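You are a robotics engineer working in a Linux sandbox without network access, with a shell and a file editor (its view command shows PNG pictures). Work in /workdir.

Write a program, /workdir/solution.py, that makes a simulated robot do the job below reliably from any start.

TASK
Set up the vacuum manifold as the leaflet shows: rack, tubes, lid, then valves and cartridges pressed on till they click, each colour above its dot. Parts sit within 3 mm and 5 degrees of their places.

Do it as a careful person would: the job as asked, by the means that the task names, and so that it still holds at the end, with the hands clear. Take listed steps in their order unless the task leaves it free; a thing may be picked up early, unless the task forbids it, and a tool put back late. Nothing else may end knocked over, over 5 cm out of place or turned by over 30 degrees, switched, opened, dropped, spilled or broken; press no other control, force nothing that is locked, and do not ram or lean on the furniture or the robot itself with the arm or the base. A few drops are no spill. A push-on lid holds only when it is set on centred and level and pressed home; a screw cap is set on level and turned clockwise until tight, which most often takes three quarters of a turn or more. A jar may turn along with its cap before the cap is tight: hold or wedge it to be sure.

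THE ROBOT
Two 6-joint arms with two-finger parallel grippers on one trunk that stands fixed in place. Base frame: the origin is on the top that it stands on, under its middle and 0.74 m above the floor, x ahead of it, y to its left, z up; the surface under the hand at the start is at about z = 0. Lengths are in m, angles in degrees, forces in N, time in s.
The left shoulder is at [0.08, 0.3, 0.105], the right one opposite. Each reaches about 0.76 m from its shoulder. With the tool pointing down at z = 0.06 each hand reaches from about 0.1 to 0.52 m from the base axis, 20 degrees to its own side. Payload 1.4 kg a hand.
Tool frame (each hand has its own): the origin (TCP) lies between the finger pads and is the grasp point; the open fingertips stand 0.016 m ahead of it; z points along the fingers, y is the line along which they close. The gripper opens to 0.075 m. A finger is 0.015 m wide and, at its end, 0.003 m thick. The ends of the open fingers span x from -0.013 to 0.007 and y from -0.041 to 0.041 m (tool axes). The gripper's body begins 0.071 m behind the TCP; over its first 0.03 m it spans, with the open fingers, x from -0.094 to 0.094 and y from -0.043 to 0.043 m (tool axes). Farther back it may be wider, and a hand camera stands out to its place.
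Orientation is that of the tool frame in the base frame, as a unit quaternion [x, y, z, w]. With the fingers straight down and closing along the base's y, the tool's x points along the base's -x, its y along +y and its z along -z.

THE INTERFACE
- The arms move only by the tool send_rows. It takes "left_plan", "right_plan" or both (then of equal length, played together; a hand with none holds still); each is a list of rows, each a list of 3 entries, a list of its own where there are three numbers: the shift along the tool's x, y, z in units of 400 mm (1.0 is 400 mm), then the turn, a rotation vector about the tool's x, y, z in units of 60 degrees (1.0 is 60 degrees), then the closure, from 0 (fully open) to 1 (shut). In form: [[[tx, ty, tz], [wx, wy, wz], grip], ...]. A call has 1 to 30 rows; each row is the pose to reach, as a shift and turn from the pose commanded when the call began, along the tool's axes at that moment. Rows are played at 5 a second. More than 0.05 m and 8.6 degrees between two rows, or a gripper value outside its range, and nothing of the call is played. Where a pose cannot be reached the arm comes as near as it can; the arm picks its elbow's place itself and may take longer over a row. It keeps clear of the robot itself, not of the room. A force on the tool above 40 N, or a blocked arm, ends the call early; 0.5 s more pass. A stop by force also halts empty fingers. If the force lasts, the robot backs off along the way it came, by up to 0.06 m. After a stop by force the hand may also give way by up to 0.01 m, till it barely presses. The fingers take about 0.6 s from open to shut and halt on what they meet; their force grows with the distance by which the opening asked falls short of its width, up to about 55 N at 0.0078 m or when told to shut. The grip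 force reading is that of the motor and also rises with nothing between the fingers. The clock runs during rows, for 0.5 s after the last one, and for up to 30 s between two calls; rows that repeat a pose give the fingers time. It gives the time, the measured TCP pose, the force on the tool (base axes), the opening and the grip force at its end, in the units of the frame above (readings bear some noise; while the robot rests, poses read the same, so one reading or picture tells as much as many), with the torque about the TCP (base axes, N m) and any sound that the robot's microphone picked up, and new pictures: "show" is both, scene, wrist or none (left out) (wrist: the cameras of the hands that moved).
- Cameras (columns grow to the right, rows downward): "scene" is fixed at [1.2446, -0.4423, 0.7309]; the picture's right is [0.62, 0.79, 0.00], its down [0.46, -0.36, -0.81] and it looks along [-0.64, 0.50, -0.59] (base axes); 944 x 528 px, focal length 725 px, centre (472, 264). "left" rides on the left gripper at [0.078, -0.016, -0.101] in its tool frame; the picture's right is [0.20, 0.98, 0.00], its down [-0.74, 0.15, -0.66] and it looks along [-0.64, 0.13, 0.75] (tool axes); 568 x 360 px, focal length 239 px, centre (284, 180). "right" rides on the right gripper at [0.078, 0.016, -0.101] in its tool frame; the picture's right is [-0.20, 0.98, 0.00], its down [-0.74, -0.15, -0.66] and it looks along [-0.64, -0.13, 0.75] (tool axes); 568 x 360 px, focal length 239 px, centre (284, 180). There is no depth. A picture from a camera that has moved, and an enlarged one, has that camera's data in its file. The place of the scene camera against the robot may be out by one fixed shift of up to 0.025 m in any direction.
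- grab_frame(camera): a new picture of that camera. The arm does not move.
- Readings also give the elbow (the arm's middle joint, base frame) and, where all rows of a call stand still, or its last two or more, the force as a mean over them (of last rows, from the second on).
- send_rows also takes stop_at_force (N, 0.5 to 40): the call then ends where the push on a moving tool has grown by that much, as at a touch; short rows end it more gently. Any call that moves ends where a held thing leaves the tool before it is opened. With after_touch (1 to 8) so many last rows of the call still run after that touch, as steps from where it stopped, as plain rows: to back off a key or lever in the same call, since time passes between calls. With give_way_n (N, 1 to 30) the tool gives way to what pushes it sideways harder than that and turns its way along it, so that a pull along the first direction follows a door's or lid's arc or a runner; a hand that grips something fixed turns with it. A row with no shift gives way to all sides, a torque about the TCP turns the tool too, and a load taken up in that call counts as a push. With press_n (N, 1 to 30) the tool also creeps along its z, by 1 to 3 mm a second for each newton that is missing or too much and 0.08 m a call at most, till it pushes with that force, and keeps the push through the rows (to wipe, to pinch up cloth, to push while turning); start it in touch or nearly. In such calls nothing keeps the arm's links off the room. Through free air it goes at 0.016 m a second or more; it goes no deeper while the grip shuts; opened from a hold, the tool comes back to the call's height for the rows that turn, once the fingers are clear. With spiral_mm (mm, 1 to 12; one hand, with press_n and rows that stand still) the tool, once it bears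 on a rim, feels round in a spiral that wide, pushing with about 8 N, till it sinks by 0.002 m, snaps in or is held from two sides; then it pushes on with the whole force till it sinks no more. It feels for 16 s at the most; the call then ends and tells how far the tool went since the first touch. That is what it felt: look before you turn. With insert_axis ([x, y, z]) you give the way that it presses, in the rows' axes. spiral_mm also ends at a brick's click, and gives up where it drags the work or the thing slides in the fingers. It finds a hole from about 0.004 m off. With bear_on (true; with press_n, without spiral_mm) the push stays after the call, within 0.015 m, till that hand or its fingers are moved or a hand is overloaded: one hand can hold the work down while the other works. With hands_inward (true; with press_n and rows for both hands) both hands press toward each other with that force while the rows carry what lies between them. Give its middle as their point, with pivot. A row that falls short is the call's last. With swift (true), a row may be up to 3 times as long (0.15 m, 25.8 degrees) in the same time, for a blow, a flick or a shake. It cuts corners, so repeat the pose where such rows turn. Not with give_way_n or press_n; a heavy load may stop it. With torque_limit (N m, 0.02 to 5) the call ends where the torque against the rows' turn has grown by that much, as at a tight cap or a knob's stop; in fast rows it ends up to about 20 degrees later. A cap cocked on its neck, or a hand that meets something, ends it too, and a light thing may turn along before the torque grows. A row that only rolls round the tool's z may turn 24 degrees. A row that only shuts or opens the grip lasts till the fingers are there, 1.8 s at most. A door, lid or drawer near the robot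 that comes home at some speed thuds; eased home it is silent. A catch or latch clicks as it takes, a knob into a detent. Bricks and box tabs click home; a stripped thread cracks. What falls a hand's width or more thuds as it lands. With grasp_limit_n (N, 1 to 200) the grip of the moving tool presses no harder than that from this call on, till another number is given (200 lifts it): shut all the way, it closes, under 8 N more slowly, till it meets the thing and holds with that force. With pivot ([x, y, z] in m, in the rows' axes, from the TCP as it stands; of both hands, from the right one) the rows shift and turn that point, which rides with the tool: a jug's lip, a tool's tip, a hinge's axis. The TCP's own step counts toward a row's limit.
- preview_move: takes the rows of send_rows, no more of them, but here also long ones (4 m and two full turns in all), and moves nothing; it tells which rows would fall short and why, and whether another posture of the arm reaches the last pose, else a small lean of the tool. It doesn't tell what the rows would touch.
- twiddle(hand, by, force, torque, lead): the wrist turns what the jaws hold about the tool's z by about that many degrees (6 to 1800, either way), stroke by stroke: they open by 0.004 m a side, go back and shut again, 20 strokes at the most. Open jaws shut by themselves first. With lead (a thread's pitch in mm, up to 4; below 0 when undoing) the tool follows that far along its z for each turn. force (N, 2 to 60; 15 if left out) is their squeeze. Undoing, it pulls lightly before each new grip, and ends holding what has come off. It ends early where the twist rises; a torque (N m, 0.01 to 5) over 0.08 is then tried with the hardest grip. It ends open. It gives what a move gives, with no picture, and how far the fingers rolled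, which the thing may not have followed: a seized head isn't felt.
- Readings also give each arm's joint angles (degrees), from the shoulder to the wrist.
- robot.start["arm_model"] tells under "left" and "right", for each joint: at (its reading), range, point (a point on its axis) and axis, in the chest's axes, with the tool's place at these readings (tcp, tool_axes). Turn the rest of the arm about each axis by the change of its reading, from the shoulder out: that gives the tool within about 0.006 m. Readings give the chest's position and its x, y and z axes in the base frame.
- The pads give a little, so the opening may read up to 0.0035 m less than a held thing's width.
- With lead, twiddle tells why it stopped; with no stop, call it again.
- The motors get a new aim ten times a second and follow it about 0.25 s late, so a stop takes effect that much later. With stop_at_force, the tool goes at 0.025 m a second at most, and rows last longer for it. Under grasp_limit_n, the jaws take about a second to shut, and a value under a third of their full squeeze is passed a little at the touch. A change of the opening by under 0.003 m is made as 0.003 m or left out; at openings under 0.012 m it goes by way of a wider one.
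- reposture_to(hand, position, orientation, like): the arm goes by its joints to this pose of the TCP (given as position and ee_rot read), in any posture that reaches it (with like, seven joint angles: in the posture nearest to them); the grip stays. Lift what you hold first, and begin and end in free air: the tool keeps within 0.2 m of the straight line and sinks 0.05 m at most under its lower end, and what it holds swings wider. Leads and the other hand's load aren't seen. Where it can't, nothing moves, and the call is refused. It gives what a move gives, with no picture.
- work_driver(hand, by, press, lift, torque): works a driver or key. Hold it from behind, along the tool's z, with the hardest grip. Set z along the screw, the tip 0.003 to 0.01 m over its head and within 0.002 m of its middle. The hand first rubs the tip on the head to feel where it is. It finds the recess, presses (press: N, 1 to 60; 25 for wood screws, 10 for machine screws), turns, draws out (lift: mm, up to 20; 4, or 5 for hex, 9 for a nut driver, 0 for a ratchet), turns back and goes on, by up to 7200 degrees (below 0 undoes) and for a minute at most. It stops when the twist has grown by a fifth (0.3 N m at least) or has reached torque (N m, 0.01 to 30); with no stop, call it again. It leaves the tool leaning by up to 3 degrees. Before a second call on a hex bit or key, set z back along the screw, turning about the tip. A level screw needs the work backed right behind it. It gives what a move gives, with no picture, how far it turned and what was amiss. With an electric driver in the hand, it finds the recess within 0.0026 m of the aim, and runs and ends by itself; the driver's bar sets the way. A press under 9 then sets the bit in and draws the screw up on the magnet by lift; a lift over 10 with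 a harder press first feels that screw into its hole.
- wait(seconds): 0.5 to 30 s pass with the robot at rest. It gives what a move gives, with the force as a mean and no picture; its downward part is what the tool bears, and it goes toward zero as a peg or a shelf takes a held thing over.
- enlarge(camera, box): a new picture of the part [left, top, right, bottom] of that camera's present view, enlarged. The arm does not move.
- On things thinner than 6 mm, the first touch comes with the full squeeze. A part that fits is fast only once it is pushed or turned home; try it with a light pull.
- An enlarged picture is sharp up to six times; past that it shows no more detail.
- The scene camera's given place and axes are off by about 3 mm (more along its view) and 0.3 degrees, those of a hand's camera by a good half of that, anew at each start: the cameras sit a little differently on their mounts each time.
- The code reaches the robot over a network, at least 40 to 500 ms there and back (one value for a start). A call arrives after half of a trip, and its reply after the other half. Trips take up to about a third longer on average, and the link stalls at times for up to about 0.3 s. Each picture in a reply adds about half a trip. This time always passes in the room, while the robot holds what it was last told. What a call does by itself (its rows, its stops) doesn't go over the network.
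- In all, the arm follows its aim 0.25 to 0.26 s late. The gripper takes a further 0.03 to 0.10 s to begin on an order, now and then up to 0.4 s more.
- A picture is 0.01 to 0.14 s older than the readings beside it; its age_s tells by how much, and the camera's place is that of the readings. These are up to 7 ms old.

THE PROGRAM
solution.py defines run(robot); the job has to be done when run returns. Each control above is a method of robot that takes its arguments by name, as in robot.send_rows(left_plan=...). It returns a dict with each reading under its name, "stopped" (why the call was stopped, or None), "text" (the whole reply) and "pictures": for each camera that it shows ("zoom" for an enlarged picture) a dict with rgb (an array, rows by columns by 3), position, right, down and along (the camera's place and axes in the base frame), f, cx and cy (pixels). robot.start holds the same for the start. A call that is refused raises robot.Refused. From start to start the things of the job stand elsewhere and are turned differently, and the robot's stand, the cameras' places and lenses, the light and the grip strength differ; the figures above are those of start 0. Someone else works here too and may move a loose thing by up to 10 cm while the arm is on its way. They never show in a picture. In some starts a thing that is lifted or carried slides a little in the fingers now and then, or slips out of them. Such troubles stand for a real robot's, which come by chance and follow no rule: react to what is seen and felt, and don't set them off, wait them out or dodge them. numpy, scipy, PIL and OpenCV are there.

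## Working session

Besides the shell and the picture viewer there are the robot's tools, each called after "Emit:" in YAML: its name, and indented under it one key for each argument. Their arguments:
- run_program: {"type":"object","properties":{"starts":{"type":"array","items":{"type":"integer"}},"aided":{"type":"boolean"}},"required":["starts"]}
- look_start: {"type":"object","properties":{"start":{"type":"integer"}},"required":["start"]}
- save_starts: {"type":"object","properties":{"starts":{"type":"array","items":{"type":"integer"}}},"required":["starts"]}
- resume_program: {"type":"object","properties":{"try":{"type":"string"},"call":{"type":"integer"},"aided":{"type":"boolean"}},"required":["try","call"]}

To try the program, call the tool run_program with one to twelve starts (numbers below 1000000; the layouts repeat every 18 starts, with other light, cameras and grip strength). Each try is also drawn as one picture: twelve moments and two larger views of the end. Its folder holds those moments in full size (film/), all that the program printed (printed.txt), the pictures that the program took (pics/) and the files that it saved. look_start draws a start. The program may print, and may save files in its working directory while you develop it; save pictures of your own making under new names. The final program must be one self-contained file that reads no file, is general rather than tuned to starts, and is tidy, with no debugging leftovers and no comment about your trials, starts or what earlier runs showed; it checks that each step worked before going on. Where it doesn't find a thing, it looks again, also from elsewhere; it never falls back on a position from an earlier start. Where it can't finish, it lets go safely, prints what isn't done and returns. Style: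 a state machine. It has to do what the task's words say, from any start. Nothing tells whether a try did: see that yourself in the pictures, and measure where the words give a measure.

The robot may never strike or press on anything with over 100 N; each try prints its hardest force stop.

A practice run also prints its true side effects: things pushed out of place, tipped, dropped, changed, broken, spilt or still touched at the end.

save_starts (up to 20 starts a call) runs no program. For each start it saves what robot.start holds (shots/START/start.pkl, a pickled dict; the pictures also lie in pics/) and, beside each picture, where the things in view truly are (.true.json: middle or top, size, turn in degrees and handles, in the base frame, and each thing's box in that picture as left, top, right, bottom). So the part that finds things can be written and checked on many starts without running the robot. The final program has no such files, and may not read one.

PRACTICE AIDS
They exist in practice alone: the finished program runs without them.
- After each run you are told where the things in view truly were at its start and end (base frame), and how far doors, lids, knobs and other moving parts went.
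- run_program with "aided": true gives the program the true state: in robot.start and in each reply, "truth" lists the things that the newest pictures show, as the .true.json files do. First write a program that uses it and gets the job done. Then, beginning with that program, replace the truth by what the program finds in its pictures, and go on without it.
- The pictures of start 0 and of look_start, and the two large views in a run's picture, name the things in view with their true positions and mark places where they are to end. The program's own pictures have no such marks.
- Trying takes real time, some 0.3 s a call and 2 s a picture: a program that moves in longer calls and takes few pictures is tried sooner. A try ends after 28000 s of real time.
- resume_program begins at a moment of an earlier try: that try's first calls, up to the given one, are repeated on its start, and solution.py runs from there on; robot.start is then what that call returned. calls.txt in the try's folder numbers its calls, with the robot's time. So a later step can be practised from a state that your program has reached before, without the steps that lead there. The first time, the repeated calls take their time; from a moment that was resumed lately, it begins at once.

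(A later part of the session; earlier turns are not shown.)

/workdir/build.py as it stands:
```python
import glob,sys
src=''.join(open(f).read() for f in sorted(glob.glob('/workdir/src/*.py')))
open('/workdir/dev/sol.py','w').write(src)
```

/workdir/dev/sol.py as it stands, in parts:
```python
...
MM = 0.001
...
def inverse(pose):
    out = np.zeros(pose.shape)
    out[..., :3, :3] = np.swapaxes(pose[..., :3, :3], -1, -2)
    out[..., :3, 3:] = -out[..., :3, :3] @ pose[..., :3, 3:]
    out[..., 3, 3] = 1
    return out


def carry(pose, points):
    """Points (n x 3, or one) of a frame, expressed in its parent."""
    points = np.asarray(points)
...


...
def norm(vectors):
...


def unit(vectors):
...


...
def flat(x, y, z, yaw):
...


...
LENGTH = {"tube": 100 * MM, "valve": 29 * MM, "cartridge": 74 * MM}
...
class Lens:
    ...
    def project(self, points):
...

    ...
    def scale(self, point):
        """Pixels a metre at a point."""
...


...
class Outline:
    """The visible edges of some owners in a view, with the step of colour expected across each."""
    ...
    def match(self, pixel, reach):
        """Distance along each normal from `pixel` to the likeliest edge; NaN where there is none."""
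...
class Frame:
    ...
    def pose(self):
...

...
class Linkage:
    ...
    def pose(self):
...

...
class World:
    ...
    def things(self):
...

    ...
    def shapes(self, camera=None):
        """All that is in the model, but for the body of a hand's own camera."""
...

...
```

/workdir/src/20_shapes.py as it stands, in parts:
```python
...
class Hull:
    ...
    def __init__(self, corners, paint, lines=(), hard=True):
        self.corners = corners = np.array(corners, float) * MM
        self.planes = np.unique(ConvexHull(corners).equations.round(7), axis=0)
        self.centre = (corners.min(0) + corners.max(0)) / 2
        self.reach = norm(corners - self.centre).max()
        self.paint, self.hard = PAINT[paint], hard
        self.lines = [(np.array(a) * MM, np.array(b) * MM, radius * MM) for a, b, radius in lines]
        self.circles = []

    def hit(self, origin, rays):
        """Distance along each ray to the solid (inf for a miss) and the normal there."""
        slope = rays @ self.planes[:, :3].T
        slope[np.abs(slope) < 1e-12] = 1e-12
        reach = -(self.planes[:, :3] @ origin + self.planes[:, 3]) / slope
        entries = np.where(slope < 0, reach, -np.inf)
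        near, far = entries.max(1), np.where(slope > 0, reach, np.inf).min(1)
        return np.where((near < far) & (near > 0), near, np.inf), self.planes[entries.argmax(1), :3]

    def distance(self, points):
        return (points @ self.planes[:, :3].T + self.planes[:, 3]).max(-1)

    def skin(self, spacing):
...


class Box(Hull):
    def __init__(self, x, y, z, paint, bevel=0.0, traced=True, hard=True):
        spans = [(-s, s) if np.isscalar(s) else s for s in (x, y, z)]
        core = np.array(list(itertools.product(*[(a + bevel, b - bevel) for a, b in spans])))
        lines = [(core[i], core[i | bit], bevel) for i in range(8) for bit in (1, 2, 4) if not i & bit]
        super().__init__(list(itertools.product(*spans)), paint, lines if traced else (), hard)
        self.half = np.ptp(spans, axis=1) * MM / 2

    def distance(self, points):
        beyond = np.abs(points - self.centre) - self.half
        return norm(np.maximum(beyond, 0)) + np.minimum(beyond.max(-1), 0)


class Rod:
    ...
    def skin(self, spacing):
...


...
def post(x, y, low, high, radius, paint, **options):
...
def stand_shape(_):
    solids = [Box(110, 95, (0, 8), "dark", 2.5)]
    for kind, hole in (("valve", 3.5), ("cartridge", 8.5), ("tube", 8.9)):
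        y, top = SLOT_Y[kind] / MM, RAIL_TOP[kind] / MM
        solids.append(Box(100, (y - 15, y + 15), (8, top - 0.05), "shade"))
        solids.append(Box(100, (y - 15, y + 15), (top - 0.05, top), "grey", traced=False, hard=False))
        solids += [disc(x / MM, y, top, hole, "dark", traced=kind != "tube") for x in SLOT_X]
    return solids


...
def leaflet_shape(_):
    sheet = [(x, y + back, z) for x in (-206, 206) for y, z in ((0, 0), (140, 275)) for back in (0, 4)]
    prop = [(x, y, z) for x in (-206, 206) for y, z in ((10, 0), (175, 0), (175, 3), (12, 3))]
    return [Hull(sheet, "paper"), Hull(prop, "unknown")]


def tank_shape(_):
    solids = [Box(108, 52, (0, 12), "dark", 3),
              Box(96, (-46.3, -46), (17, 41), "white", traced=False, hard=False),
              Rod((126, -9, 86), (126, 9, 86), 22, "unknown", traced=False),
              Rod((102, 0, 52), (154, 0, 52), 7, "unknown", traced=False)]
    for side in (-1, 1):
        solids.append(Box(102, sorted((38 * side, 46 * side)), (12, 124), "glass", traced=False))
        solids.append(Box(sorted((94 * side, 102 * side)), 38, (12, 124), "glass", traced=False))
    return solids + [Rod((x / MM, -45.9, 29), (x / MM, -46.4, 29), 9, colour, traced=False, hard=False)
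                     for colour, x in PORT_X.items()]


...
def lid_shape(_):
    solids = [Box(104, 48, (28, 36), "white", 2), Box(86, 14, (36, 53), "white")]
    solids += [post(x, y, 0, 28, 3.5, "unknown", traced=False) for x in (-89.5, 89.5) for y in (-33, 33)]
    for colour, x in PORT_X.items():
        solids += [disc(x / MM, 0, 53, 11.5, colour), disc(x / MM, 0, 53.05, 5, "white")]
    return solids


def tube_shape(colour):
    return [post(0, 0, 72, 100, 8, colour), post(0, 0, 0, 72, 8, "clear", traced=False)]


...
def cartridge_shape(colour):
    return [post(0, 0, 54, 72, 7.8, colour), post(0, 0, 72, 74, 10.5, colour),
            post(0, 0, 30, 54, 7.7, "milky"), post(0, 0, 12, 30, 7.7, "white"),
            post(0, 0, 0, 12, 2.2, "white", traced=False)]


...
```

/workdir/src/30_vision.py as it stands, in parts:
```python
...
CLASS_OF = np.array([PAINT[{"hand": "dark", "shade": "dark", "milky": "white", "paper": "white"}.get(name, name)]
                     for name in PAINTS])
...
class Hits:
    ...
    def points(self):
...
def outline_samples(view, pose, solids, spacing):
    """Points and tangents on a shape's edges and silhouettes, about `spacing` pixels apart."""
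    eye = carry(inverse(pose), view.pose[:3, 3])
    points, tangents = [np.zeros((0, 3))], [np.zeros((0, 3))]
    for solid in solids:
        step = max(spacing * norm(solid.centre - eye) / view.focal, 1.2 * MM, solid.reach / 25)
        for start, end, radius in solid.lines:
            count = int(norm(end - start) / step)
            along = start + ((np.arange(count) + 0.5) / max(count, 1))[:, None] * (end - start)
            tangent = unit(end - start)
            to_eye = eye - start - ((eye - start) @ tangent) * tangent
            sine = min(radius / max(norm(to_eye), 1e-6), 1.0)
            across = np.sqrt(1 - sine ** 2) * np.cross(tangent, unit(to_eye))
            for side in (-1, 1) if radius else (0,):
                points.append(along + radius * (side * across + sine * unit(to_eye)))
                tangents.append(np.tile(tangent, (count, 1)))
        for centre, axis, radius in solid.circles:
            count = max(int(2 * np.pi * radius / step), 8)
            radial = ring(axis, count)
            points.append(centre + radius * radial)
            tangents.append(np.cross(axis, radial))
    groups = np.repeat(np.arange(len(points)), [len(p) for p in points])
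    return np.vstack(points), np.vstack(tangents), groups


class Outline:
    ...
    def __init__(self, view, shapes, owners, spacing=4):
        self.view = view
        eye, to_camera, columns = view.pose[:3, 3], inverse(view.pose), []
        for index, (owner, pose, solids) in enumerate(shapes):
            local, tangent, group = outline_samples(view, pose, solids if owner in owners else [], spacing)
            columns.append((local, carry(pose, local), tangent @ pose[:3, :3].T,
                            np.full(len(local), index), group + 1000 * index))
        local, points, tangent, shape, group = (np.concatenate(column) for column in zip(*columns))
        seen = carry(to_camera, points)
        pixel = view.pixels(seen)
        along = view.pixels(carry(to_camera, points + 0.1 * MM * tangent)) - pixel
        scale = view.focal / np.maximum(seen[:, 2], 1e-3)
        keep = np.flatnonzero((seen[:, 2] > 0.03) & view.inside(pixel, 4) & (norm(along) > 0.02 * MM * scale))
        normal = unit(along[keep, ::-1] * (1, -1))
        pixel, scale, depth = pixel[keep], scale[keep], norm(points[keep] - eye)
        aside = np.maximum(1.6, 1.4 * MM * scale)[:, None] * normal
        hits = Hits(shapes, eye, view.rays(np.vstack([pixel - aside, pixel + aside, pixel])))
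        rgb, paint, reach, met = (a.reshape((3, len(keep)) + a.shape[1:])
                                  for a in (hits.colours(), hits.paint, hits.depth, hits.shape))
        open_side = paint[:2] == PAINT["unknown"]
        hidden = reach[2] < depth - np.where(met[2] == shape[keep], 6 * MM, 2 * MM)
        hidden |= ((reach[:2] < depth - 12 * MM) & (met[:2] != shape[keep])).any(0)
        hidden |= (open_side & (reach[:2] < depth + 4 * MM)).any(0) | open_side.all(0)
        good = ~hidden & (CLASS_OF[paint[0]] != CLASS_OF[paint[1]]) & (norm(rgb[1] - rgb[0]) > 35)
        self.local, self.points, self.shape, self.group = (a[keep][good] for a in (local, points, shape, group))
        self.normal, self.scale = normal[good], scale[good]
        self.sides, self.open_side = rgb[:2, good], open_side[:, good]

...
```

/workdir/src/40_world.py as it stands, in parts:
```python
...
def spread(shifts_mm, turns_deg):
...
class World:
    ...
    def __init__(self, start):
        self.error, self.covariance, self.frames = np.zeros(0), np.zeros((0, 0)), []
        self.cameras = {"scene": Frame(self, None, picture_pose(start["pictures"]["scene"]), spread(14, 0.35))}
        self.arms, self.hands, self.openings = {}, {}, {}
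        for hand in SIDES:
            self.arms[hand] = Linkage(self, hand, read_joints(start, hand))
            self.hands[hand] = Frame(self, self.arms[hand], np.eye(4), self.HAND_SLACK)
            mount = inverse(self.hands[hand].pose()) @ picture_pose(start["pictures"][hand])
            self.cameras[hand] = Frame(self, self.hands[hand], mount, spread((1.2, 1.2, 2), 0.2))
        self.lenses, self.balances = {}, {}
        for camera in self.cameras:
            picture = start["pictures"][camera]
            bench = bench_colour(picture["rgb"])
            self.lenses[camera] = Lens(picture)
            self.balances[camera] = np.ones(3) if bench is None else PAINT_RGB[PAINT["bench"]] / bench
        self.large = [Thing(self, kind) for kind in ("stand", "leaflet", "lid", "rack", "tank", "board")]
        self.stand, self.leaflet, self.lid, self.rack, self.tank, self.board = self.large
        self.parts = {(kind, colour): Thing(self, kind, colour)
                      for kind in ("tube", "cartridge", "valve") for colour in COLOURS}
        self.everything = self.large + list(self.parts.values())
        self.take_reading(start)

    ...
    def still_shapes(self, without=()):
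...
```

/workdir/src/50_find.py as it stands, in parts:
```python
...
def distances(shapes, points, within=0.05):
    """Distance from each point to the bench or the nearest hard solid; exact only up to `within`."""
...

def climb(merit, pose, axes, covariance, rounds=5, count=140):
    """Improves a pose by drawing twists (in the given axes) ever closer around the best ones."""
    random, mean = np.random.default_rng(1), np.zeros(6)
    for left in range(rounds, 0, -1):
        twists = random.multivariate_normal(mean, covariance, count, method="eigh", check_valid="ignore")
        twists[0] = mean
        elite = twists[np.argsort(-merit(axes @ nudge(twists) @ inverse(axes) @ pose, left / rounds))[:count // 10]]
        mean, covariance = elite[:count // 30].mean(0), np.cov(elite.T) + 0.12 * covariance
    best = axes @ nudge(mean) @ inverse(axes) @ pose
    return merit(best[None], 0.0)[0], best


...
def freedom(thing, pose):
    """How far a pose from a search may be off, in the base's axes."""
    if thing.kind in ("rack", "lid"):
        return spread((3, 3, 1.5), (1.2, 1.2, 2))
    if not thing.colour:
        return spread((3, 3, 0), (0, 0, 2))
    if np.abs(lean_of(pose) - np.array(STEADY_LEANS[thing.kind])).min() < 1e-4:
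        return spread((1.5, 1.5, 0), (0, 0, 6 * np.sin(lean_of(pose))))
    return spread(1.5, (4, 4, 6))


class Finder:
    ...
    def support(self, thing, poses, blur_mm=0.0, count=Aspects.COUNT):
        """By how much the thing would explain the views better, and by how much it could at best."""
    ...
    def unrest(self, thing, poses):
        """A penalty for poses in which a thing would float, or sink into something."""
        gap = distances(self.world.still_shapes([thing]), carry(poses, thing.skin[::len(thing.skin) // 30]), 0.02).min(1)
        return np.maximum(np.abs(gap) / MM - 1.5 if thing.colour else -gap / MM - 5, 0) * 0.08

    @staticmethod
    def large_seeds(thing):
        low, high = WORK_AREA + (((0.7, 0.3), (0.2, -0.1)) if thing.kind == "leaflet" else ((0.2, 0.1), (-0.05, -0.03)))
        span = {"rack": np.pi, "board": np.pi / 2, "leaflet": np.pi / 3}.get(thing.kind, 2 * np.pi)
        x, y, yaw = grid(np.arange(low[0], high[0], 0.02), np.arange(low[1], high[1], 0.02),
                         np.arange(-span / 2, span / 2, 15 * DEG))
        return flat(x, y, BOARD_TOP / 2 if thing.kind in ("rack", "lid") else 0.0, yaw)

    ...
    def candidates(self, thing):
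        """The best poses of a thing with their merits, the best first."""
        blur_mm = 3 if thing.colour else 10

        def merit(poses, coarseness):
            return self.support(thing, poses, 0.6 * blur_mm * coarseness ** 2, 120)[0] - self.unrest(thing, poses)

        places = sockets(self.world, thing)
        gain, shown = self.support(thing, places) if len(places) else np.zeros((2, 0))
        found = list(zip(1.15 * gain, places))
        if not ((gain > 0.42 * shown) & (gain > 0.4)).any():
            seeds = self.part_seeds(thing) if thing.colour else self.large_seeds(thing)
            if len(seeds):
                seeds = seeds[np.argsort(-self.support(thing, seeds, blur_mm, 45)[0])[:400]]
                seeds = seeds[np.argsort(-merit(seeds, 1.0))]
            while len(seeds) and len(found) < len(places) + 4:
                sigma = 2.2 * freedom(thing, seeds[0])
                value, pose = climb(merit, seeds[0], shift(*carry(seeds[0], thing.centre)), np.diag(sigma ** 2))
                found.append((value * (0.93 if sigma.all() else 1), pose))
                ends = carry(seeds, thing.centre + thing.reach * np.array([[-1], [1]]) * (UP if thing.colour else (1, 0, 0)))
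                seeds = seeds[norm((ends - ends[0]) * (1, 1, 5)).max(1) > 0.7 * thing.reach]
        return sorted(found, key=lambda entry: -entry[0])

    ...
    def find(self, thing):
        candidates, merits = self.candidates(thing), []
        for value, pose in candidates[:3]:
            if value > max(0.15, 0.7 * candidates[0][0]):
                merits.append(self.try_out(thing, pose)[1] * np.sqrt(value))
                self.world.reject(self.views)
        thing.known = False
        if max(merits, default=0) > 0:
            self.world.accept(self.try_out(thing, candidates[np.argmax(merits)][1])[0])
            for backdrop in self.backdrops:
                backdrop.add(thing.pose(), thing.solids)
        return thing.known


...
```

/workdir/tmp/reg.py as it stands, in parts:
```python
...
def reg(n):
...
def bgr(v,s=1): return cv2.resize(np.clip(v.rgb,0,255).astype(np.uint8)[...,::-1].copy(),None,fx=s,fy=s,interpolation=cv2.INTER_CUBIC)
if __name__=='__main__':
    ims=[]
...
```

View /workdir/tmp/m.png

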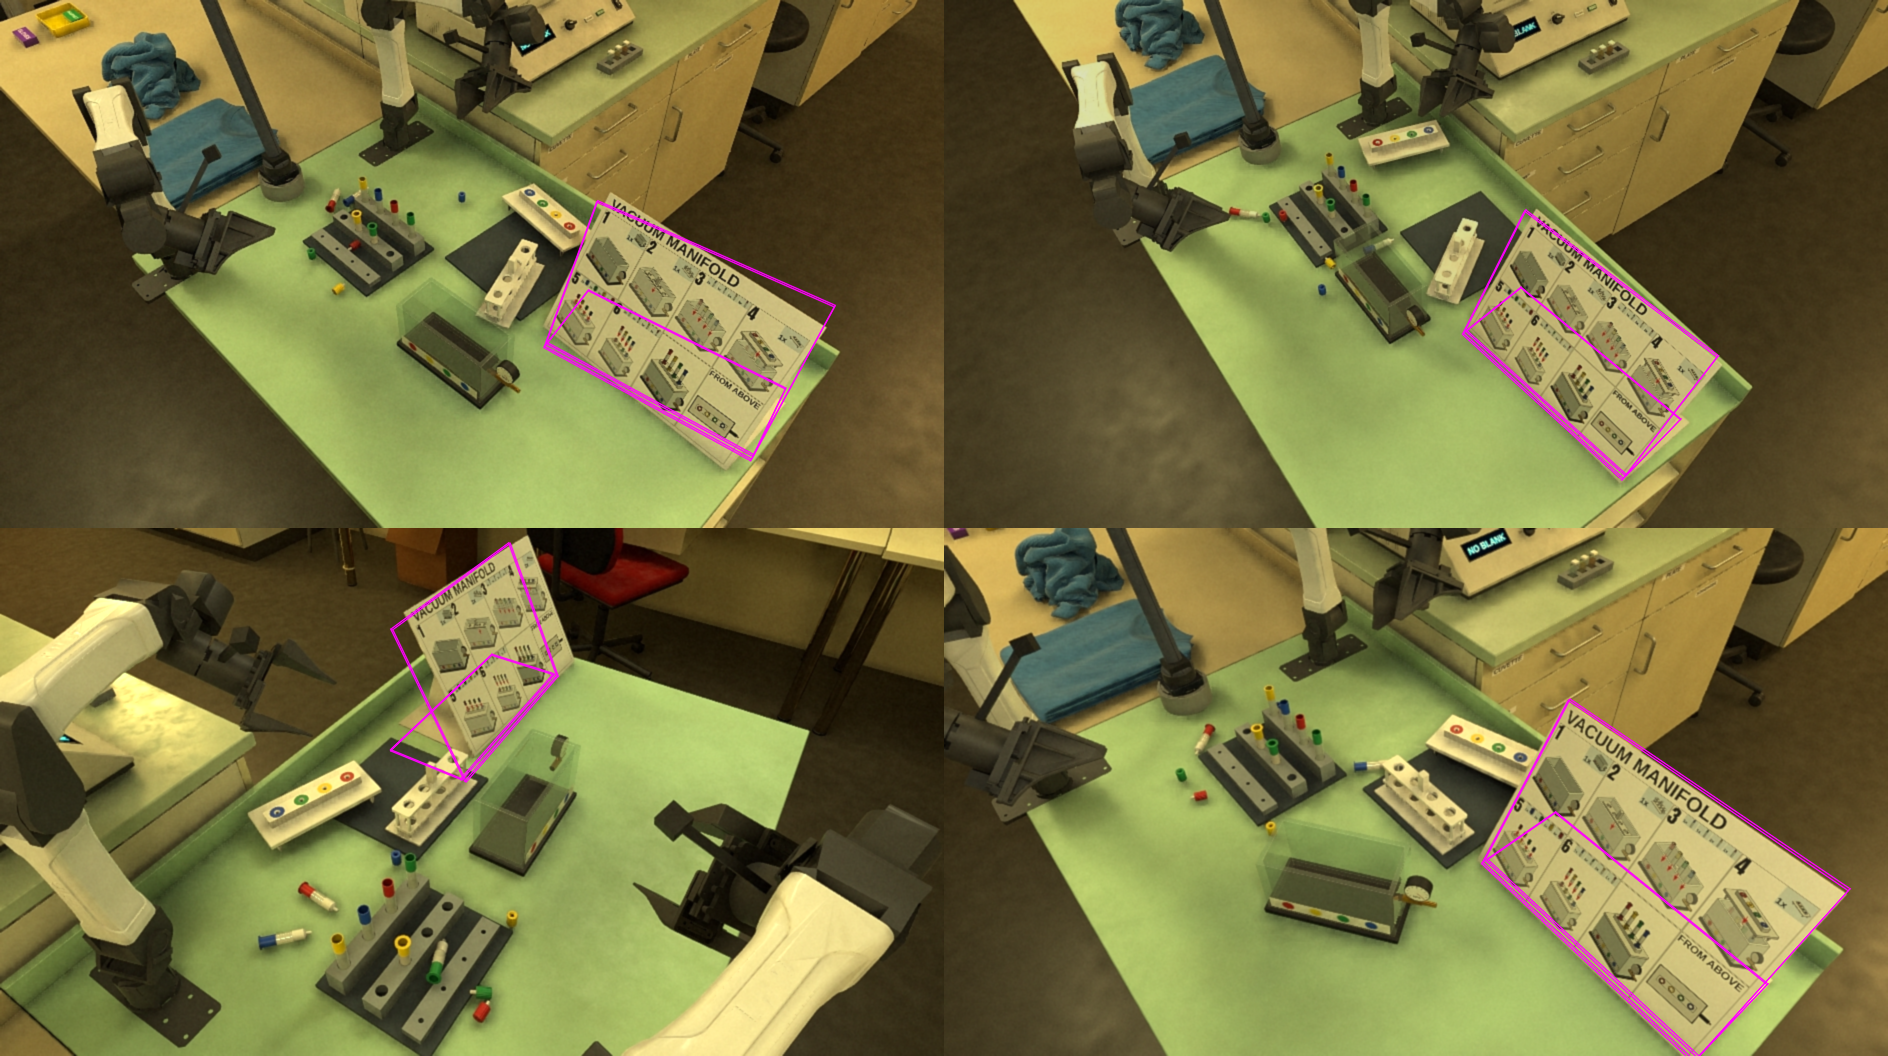

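```bash
cd /workdir && cat > tmp/leaf.py <<'E'
import sys; sys.path.insert(0,'/workdir/dev')
from util import *
from scipy.optimize import least_squares
O={20:{0:(611,193),1:(826,325),2:(545,326),3:(727,469)},28:{0:(593,209),1:(774,355),2:(519,331),3:(678,483)},27:{0:(403,83),1:(527,8),3:(573,131)},23:{0:(625,172),1:(904,363),2:(535,334)}}
def res(p):
    W,D,H=p[:3]; C=np.array([(-W,D,H),(W,D,H),(-W,0,0),(W,0,0)]); r=[]
    for k,(n,o) in enumerate(O.items()):
        P,f=pickle.load(open(f'tmp/cam{n}.pkl','rb')); x=carry(inverse(P)@flat(p[3+3*k],p[4+3*k],0,p[5+3*k]),C)
        for i,u in o.items(): r+=list(f*x[i,:2]/x[i,2]+(471.5,263.5)-u)
    return r
s=least_squares(res,[.206,.14,.275]+[.89,.16,0]*4); print(s.x*1000,np.abs(s.fun).max())
E
python3 tmp/leaf.py; cat > tmp/dims.py <<'E'
import sys; sys.path.insert(0,'/workdir/tmp')
from reg import *
from collections import defaultdict
A=defaultdict(list)
def gather(w,views):
    for v in views:
        S=w.shapes(v.camera); o=Outline(v,S,w.things())
        if not len(o.local): continue
        miss=o.match(v.project(o.points),np.clip(2.5*MM*o.scale,2.5,40))
        seen=carry(inverse(v.pose),o.points); sl=np.column_stack([o.normal,-(o.normal*seen[:,:2]).sum(1)/seen[:,2]])@v.pose[:3,:3].T
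        for i in range(len(miss)):
            th,P,_=S[o.shape[i]]; A[th.kind,o.group[i]%1000].append([*o.local[i]/MM,*(sl[i]@P[:3,:3]),miss[i]/o.scale[i]/MM,o.scale[i]*MM])
def report(lim=0.45):
    for k in sorted(A):
        a=np.array(A[k]); ok=np.isfinite(a[:,6]); b=a[ok]
        if len(a)<60: continue
        c=(a[:,:3].min(0)+a[:,:3].max(0))/2; ext=np.ptp(a[:,:3],axis=0); X=b[:,3:6]
        if k[0] in LENGTH: c[:2]=0
        if (ext>6).sum()>=2 or k[0] in LENGTH: X=np.column_stack([X,(unit((b[:,:3]-c)*(1,1,0))*X).sum(1)])
        W=np.minimum(b[:,7],2)**2; d=np.linalg.solve((X.T*W)@X+0.03*W.sum()*np.eye(X.shape[1]),(X.T*W)@b[:,6]) if len(b) else np.zeros(3)
        if norm(d)>lim or ok.mean()<0.6: print(k[0],k[1],len(a),'%.2f'%ok.mean(),c.round(),ext.round(),d.round(1))
if __name__=='__main__':
    for n in (18,20,22,23,25,26,27,28,29,30,32,35):
        for w,views in reg(n): gather(w,views)
    report()
E
python3 tmp/dims.py
```

```text
[208.36 155.34 259.7  915.63 121.29 -17.6  921.36 113.4   86.79 922.16 175.55 -51.25 895.21 172.17 -22.69] 3.9786420872371764
board 3 535 0.89 [-115.    0.    3.] [  1. 218.   3.] [-0.7 -0.   1.1]
board 7 1073 0.95 [-114.    0.    6.] [  1. 218.   3.] [-0.6 -0.  -0.8]
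board 10 1045 1.00 [  -0. -115.    5.] [218.   1.   2.] [-0.  -0.  -2.5]
board 13 272 0.53 [ -0. 115.   4.] [216.   1.   1.] [0.  0.6 0.8]
board 20 685 0.94 [114.  -0.   2.] [  1. 218.   4.] [ 0.6 -0.   0.5]
board 22 703 0.97 [114.   0.   6.] [  1. 218.   3.] [ 0.5  0.  -1.7]
cartridge 3 96 0.95 [ 0.  0. 72.] [14. 16.  0.] [-1.1  0.6  0.6  2.8]
cartridge 4 719 0.91 [ 0.  0. 54.] [16. 16.  0.] [ 0.  -0.1 -1.8  0.1]
cartridge 7 1201 0.96 [ 0.  0. 74.] [21. 21.  0.] [-0.1 -0.1 -0.3  0.3]
cartridge 8 1109 0.97 [ 0.  0. 72.] [21. 21.  0.] [-0.2 -0.   1.1  0.3]
cartridge 10 249 0.98 [ 0.  0. 46.] [15. 13. 13.] [ 0.1  0.4  0.  -0.3]
cartridge 11 700 0.91 [ 0.  0. 54.] [15. 15.  0.] [ 0.  -0.1 -1.8  0.2]
cartridge 12 137 0.96 [ 0.  0. 30.] [15. 14.  0.] [ 0.   0.2 -0.7 -0.1]
cartridge 15 136 0.96 [ 0.  0. 30.] [15. 14.  0.] [ 0.   0.2 -0.7 -0.1]
lid 6 593 0.98 [  1. -48.  30.] [198.   1.   2.] [-0.  -0.  -0.6]
lid 29 125 0.98 [  0. -14.  53.] [168.   0.   0.] [-0.   2.   0.5]
lid 32 114 0.96 [ 0. 14. 53.] [168.   0.   0.] [-0.  -2.1 -0.6]
lid 37 461 0.99 [-66.  -0.  53.] [23. 23.  0.] [ 0.1 -0.  -0.5  0.6]
lid 39 436 0.97 [-22.  -0.  53.] [23. 23.  0.] [ 0.1  0.  -0.5  0.6]
lid 40 281 0.62 [-22.   0.  53.] [10. 10.  0.] [0.2 0.1 0.5 0.1]
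lid 41 456 1.00 [22. -0. 53.] [23. 23.  0.] [ 0.   0.  -0.5  0.7]
lid 43 479 0.96 [66. -0. 53.] [23. 23.  0.] [-0.1  0.  -0.4  0.6]
rack 3 395 1.00 [-92.   0.   2.] [ 1. 66.  2.] [-0.3 -0.   1.1]
rack 5 68 1.00 [  0. -34.   2.] [173.   0.   0.] [-0.  -2.5 -0.2]
rack 6 1928 1.00 [  0. -36.   2.] [178.   0.   2.] [-0.  -0.1  0.9]
rack 14 93 1.00 [50. 34.  1.] [75.  0.  1.] [-0.   2.8  0.3]
rack 16 81 1.00 [ 0. 34.  2.] [173.   0.   1.] [-0.   2.8  0.3]
rack 20 498 1.00 [92.  0.  1.] [ 0. 66.  2.] [0.2 0.  0.6]
rack 39 530 0.98 [  0. -18.  55.] [178.   0.   0.] [ 0.  -0.6  0.6]
rack 41 510 1.00 [  0. -18.  60.] [178.   0.   0.] [ 0.  -0.9 -0.1]
rack 43 93 0.99 [ 0. 18. 55.] [175.   0.   0.] [0.  0.1 1.4]
rack 46 96 1.00 [91.  1. 55.] [ 0. 30.  0.] [ 0.1 -0.   0.8]
rack 49 144 0.97 [-7. -5. 79.] [ 1.  1. 31.] [ 0.4 -1.  -0. ]
rack 63 95 1.00 [ 0.  6. 97.] [9. 1. 2.] [ 0.   0.5 -0.1]
rack 66 68 0.65 [ 7. -6. 79.] [ 2.  1. 26.] [-0.2 -0.9 -0. ]
rack 72 155 1.00 [ 7.  5. 83.] [ 1.  1. 23.] [-0.4  0.5  0. ]
rack 73 66 0.86 [-85. -12.  30.] [ 3.  6. 41.] [-1.  -0.2  0. ]
rack 81 109 1.00 [ 82. -12.  39.] [ 1.  5. 19.] [-0.4  0.5 -0. ]
rack 82 97 0.99 [ 85. -12.  37.] [ 1.  5. 24.] [ 0.6 -0.3  0. ]
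rack 86 100 1.00 [84. 13. 39.] [ 6.  2. 23.] [ 0.7 -0.1  0. ]
stand 3 625 0.99 [-110.    0.    3.] [  1. 179.   3.] [-0.4  0.   1.3]
stand 8 105 1.00 [-105.  -24.    5.] [  0. 117.   0.] [ 0.8 -0.   0.1]
stand 9 113 0.99 [  8. -90.   5.] [191.   0.   3.] [-0.   0.9  0.4]
stand 10 1928 0.99 [  0. -95.   6.] [209.   0.   3.] [-0.  -0.6 -0.7]
stand 15 967 1.00 [ 0. 95.  6.] [209.   1.   2.] [-0.   0.5 -0.6]
stand 20 1835 0.96 [109.   0.   2.] [  1. 179.   3.] [0.5 0.  0.3]
stand 21 173 1.00 [105.   0.   5.] [  0. 177.   1.] [-0.8  0.   0.5]
stand 22 1231 0.96 [110.  -0.   5.] [  1. 179.   3.] [ 0.2 -0.  -0.7]
stand 27 77 1.00 [  0. -77.   8.] [191.   0.   0.] [0.  2.5 0.9]
stand 51 419 0.83 [100.   0.  36.] [ 0. 26.  0.] [ 0.5 -0.   0.5]
stand 54 325 0.99 [-26.  -0.  36.] [17. 17.  0.] [-0.1  0.4  0.3 -0.7]
stand 55 345 1.00 [26. -0. 36.] [17. 17.  0.] [-0.2  0.3  0.4 -0.6]
stand 62 61 0.80 [-100.   77.   28.] [ 0.  0. 31.] [-0.1  1.2  0. ]
tank 7 655 0.98 [-107.   -0.   10.] [ 1. 93.  3.] [-0.4  0.  -0.6]
tank 9 565 0.92 [  0. -46.   9.] [203.   0.   2.] [0.  0.3 2.9]
tank 10 540 0.99 [ -1. -51.  10.] [204.   1.   3.] [-0.  -0.9 -1.2]
tank 15 1614 1.00 [-0. 51. 10.] [205.   1.   3.] [-0.   0.3 -0.7]
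tank 22 664 1.00 [107.  -0.  10.] [ 1. 93.  3.] [ 0.4 -0.  -0.6]
tube 3 2017 0.88 [  0.   0. 100.] [16. 16.  0.] [ 0.   0.  -0.6 -0. ]
tube 4 1738 0.66 [ 0.  0. 72.] [16. 16.  0.] [-0.   0.2  1.7 -1.1]
valve 3 1642 0.95 [ 0.  0. 29.] [16. 16.  0.] [ 0.  -0.  -0.6 -0. ]
valve 4 1219 0.95 [0. 0. 8.] [16. 16.  0.] [-0.  -0.   0.4 -0.5]
```

```bash
cd /workdir && python3 - <<'E'
s=open('src/20_shapes.py').read()
s=s.replace('''        self.half = np.ptp(spans, axis=1) * MM / 2
''','''        self.half = np.ptp(spans, axis=1) * MM / 2
        if bevel:
            normals = unit(np.array([n for n in itertools.product((-1.0, 0.0, 1.0), repeat=3) if n.count(0) == 1]))
            offsets = ((core @ normals.T).max(0) + bevel) * MM
            self.faces = np.vstack([self.planes, np.column_stack([normals, -offsets])])
''')
s=s.replace('''        self.planes = np.unique(ConvexHull(corners).equations.round(7), axis=0)
''','''        self.planes = self.faces = np.unique(ConvexHull(corners).equations.round(7), axis=0)
''')
a=s.index('        slope = rays @ self.planes'); b=s.index('    def distance(self, points):\n        return (points @')
s=s[:a]+s[a:b].replace('self.planes','self.faces')+s[b:]
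s=s.replace("for x in (-206, 206) for y, z in ((0, 0), (140, 275))","for x in (-208, 208) for y, z in ((0, 0), (155, 260))")
s=s.replace("for x in (-206, 206) for y, z in ((10, 0), (175, 0), (175, 3), (12, 3))","for x in (-208, 208) for y, z in ((10, 0), (180, 0), (180, 3), (12, 3))")
s=s.replace("53, 11.5, colour","53, 12, colour")
s=s.replace('post(0, 0, 72, 100, 8, colour), post(0, 0, 0, 72, 8,','post(0, 0, 73.5, 100, 8, colour), post(0, 0, 0, 73.5, 8,')
s=s.replace('post(0, 0, 54, 72, 7.8, colour), post(0, 0, 72, 74, 10.5, colour)','post(0, 0, 52.5, 72.5, 7.8, colour), post(0, 0, 72.5, 74, 10.7, colour)').replace('post(0, 0, 30, 54, 7.7','post(0, 0, 30, 52.5, 7.7')
s=s.replace('(0, 8), "dark", 2.5)','(0, 8), "dark", 2)').replace('(0, 12), "dark", 3)','(0, 12), "dark", 2.5)')
open('src/20_shapes.py','w').write(s)
s=open('src/30_vision.py').read()
s=s.replace('''                points.append(along + radius * (side * across + sine * unit(to_eye)))
                tangents.append(np.tile(tangent, (count, 1)))
''','''                outward = radius * (side * across + sine * unit(to_eye))
                buried = (outward * ((start + end) / 2 - solid.centre) < -1e-9).any()
                points.append(along[:0 if buried else count] + outward)
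                tangents.append(np.tile(tangent, (len(points[-1]), 1)))
''')
s=s.replace('''np.vstack([pixel - aside, pixel + aside, pixel])))
        rgb, paint, reach, met = (a.reshape((3, len(keep))''','''np.vstack([pixel + part * aside for part in (-1, 1, 0, -0.3, 0.3)])))
        rgb, paint, reach, met = (a.reshape((5, len(keep))''')
s=s.replace('''        good = ~hidden & (CLASS_OF[paint[0]] != CLASS_OF[paint[1]]) & (norm(rgb[1] - rgb[0]) > 35)
''','''        kind = CLASS_OF[paint]
        good = ~hidden & (kind[0] != kind[1]) & (kind[:2] == kind[3:]).all(0) & (norm(rgb[1] - rgb[0]) > 28)
''')
open('src/30_vision.py','w').write(s)
s=open('src/40_world.py').read()
s=s.replace('''("stand", "leaflet", "lid", "rack", "tank", "board")]
        self.stand, self.leaflet, self.lid,''','''("stand", "lid", "leaflet", "rack", "tank", "board")]
        self.stand, self.lid, self.leaflet,''')
open('src/40_world.py','w').write(s)
s=open('src/50_find.py').read()
s=s.replace('''        gap = distances(self.world.still_shapes([thing]), carry(poses, thing.skin[::len(thing.skin) // 30]), 0.02).min(1)
        return np.maximum(np.abs(gap) / MM - 1.5 if thing.colour else -gap / MM - 5, 0) * 0.08
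''','''        skin = thing.skin[::max(len(thing.skin) // 45, 1)]
        gaps = distances(self.world.still_shapes([thing]), carry(poses, skin), 0.02) / MM
        if not thing.colour:
            return np.maximum(-gaps.min(1) - 5, 0) * 0.08
        upper = skin[:, 2] > thing.centre[2] + 4 * MM
        afloat = np.where(np.abs(poses[:, 2, 2]) > 0.95, gaps.min(1), np.maximum(gaps[:, upper].min(1), gaps[:, ~upper].min(1)))
        return (np.maximum(afloat - 1.5, 0) + np.maximum(-gaps.min(1) - 1.5, 0)) * 0.08
''')
s=s.replace('''            return self.support(thing, poses, 0.6 * blur_mm * coarseness ** 2, 120)[0] - self.unrest(thing, poses)
''','''            gains, bests = self.support(thing, poses, 0.6 * blur_mm * coarseness ** 2, 120)
            return gains - 0.2 * bests - self.unrest(thing, poses)
''')
s=s.replace("found = list(zip(1.15 * gain, places))","found = list(zip(1.15 * gain - 0.2 * shown, places))")
s=s.replace('''                seeds = seeds[np.argsort(-self.support(thing, seeds, blur_mm, 45)[0])[:400]]
''','''                gain, shown = self.support(thing, seeds, blur_mm, 45)
                seeds = seeds[np.argsort(0.1 * shown - gain)[:400]]
''')
s=s.replace("return spread((3, 3, 0), (0, 0, 2))","return spread(thing.reach / MM / 30 * np.array([1, 1, 0]), (0, 0, 2))")
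s=s.replace("if value > max(0.15,","if value > max(0.08,")
s=s.replace("WORK_AREA + (((0.7, 0.3), (0.2, -0.1))","WORK_AREA + (((0.8, 0.35), (0.2, -0.15))")
s=s.replace("rounds=5, count=140","rounds=6, count=140")
open('src/50_find.py','w').write(s)
E
python3 build.py; python3 tmp/det.py 18 20 22 23 25 26 & python3 tmp/det.py 27 28 29 30 32 35; wait
```

```text
006_start18 [1.13 9.38 0.3  0.05] [1590. 1732.] [][] [4. 1. 0.] [899. 193.] -6 []
006_start27 [1.25 9.92 0.28 0.58] [1478. 1690.] ['board']['board'] [ 1. -2.  0.] [887. 170.] 2 ['tank [-98. 244.  -0.] 178']
006_start20 [0.94 9.65 0.3  0.05] [1558. 1697.] [][] [ 7. -1.  0.] [898. 117.] -2 ['red valve [ 7. -1.  1.] -25']
006_start28 [0.93 9.3  0.28 0.65] [1531. 1706.] ['green cartridge'][] [-0.  1.  0.] [858. 117.] -14 ['yellow valve [-1.  1. -1.] -8']
006_start22 [ 1.22 10.98  0.31  0.05] [1736. 1912.] [][] [ 5.  3. -0.] [875. 195.] -4 []
006_start29 [1.11 9.43 0.24 1.5 ] [1118. 1423.] ['lid', 'board']['board'] [ 2. -2.  0.] [906. 194.] -2 ['red valve [ 2. -2.  1.] -19']
006_start23 [1.12 9.83 0.28 0.79] [1386. 1525.] ['board']['board'] [6. 1. 0.] [891. 168.] -1 []
006_start30 [1.06 9.87 0.29 0.04] [1671. 1836.] [][] [-5. -0.  0.] [894. 137.] 1 []
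006_start25 [ 1.11 10.03  0.24  0.98] [1008. 1139.] ['tank', 'yellow tube', 'green cartridge']['tank'] [14. -2. -0.] [811. 143.] 0 ['yellow tube [ 9.  1. -0.] 0']
006_start32 [0.99 9.54 0.26 1.4 ] [1409. 1633.] ['tank', 'board'][] [-4.  1.  0.] [889. 130.] -2 ['red valve [-4.  1. -0.] -6']
006_start35 [0.89 8.39 0.25 1.5 ] [1339. 1476.] ['tank', 'green cartridge'][] [0. 0. 0.] [884. 169.] -6 []
006_start26 [1.1  9.91 0.28 0.61] [1308. 1702.] ['green cartridge']['green cartridge'] [-1.  6. -0.] [907. 175.] 3 []
```

```bash
cd /workdir && python3 tmp/det.py 27 | grep ^tank; cp tmp/m.png tmp/m1.png; python3 tmp/det.py 25 | grep -E '^(tank|yellow tube)'; python3 -c "
import cv2,numpy as np; a=cv2.imread('tmp/m1.png'); b=cv2.imread('tmp/m.png'); cv2.imwrite('tmp/m.png',np.vstack([a[:418],b]))"
```

```text
tank 0.28 [579. 280.  62.] 0 13; 0.28 [538. 265.  62.] 0 -158; 0.22 [528. 262.  62.] 0 180; 0.14 [551. 273.  62.] 0 47;
tank 0.20 [400. 267.  62.] 0 93; 0.07 [448. 223.  62.] 0 152; 0.06 [467. 382.  62.] 0 108; 0.01 [547. 343.  62.] 0 -87;
yellow tube 1.74 [127.  81.  58.] 0 -0; -0.64 [283.  81.  58.] 0 -0; -0.67 [179.  81.  58.] 0 -0; -1.80 [231.  81.  58.] 0 -0;
tank 0.00 [841. 388.  62.] 0 95; 0.00 [837. 325.  62.] 0 75; 0.00 [826. 286.  62.] 0 -109; -0.02 [511. 327.  62.] 0 -16;
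yellow tube 0.73 [126.  80.  58.] 0 0; -0.78 [230.  80.  58.] 0 0; -0.90 [178.  80.  58.] 0 0; -2.06 [282.  81.  58.] 0 0;
```

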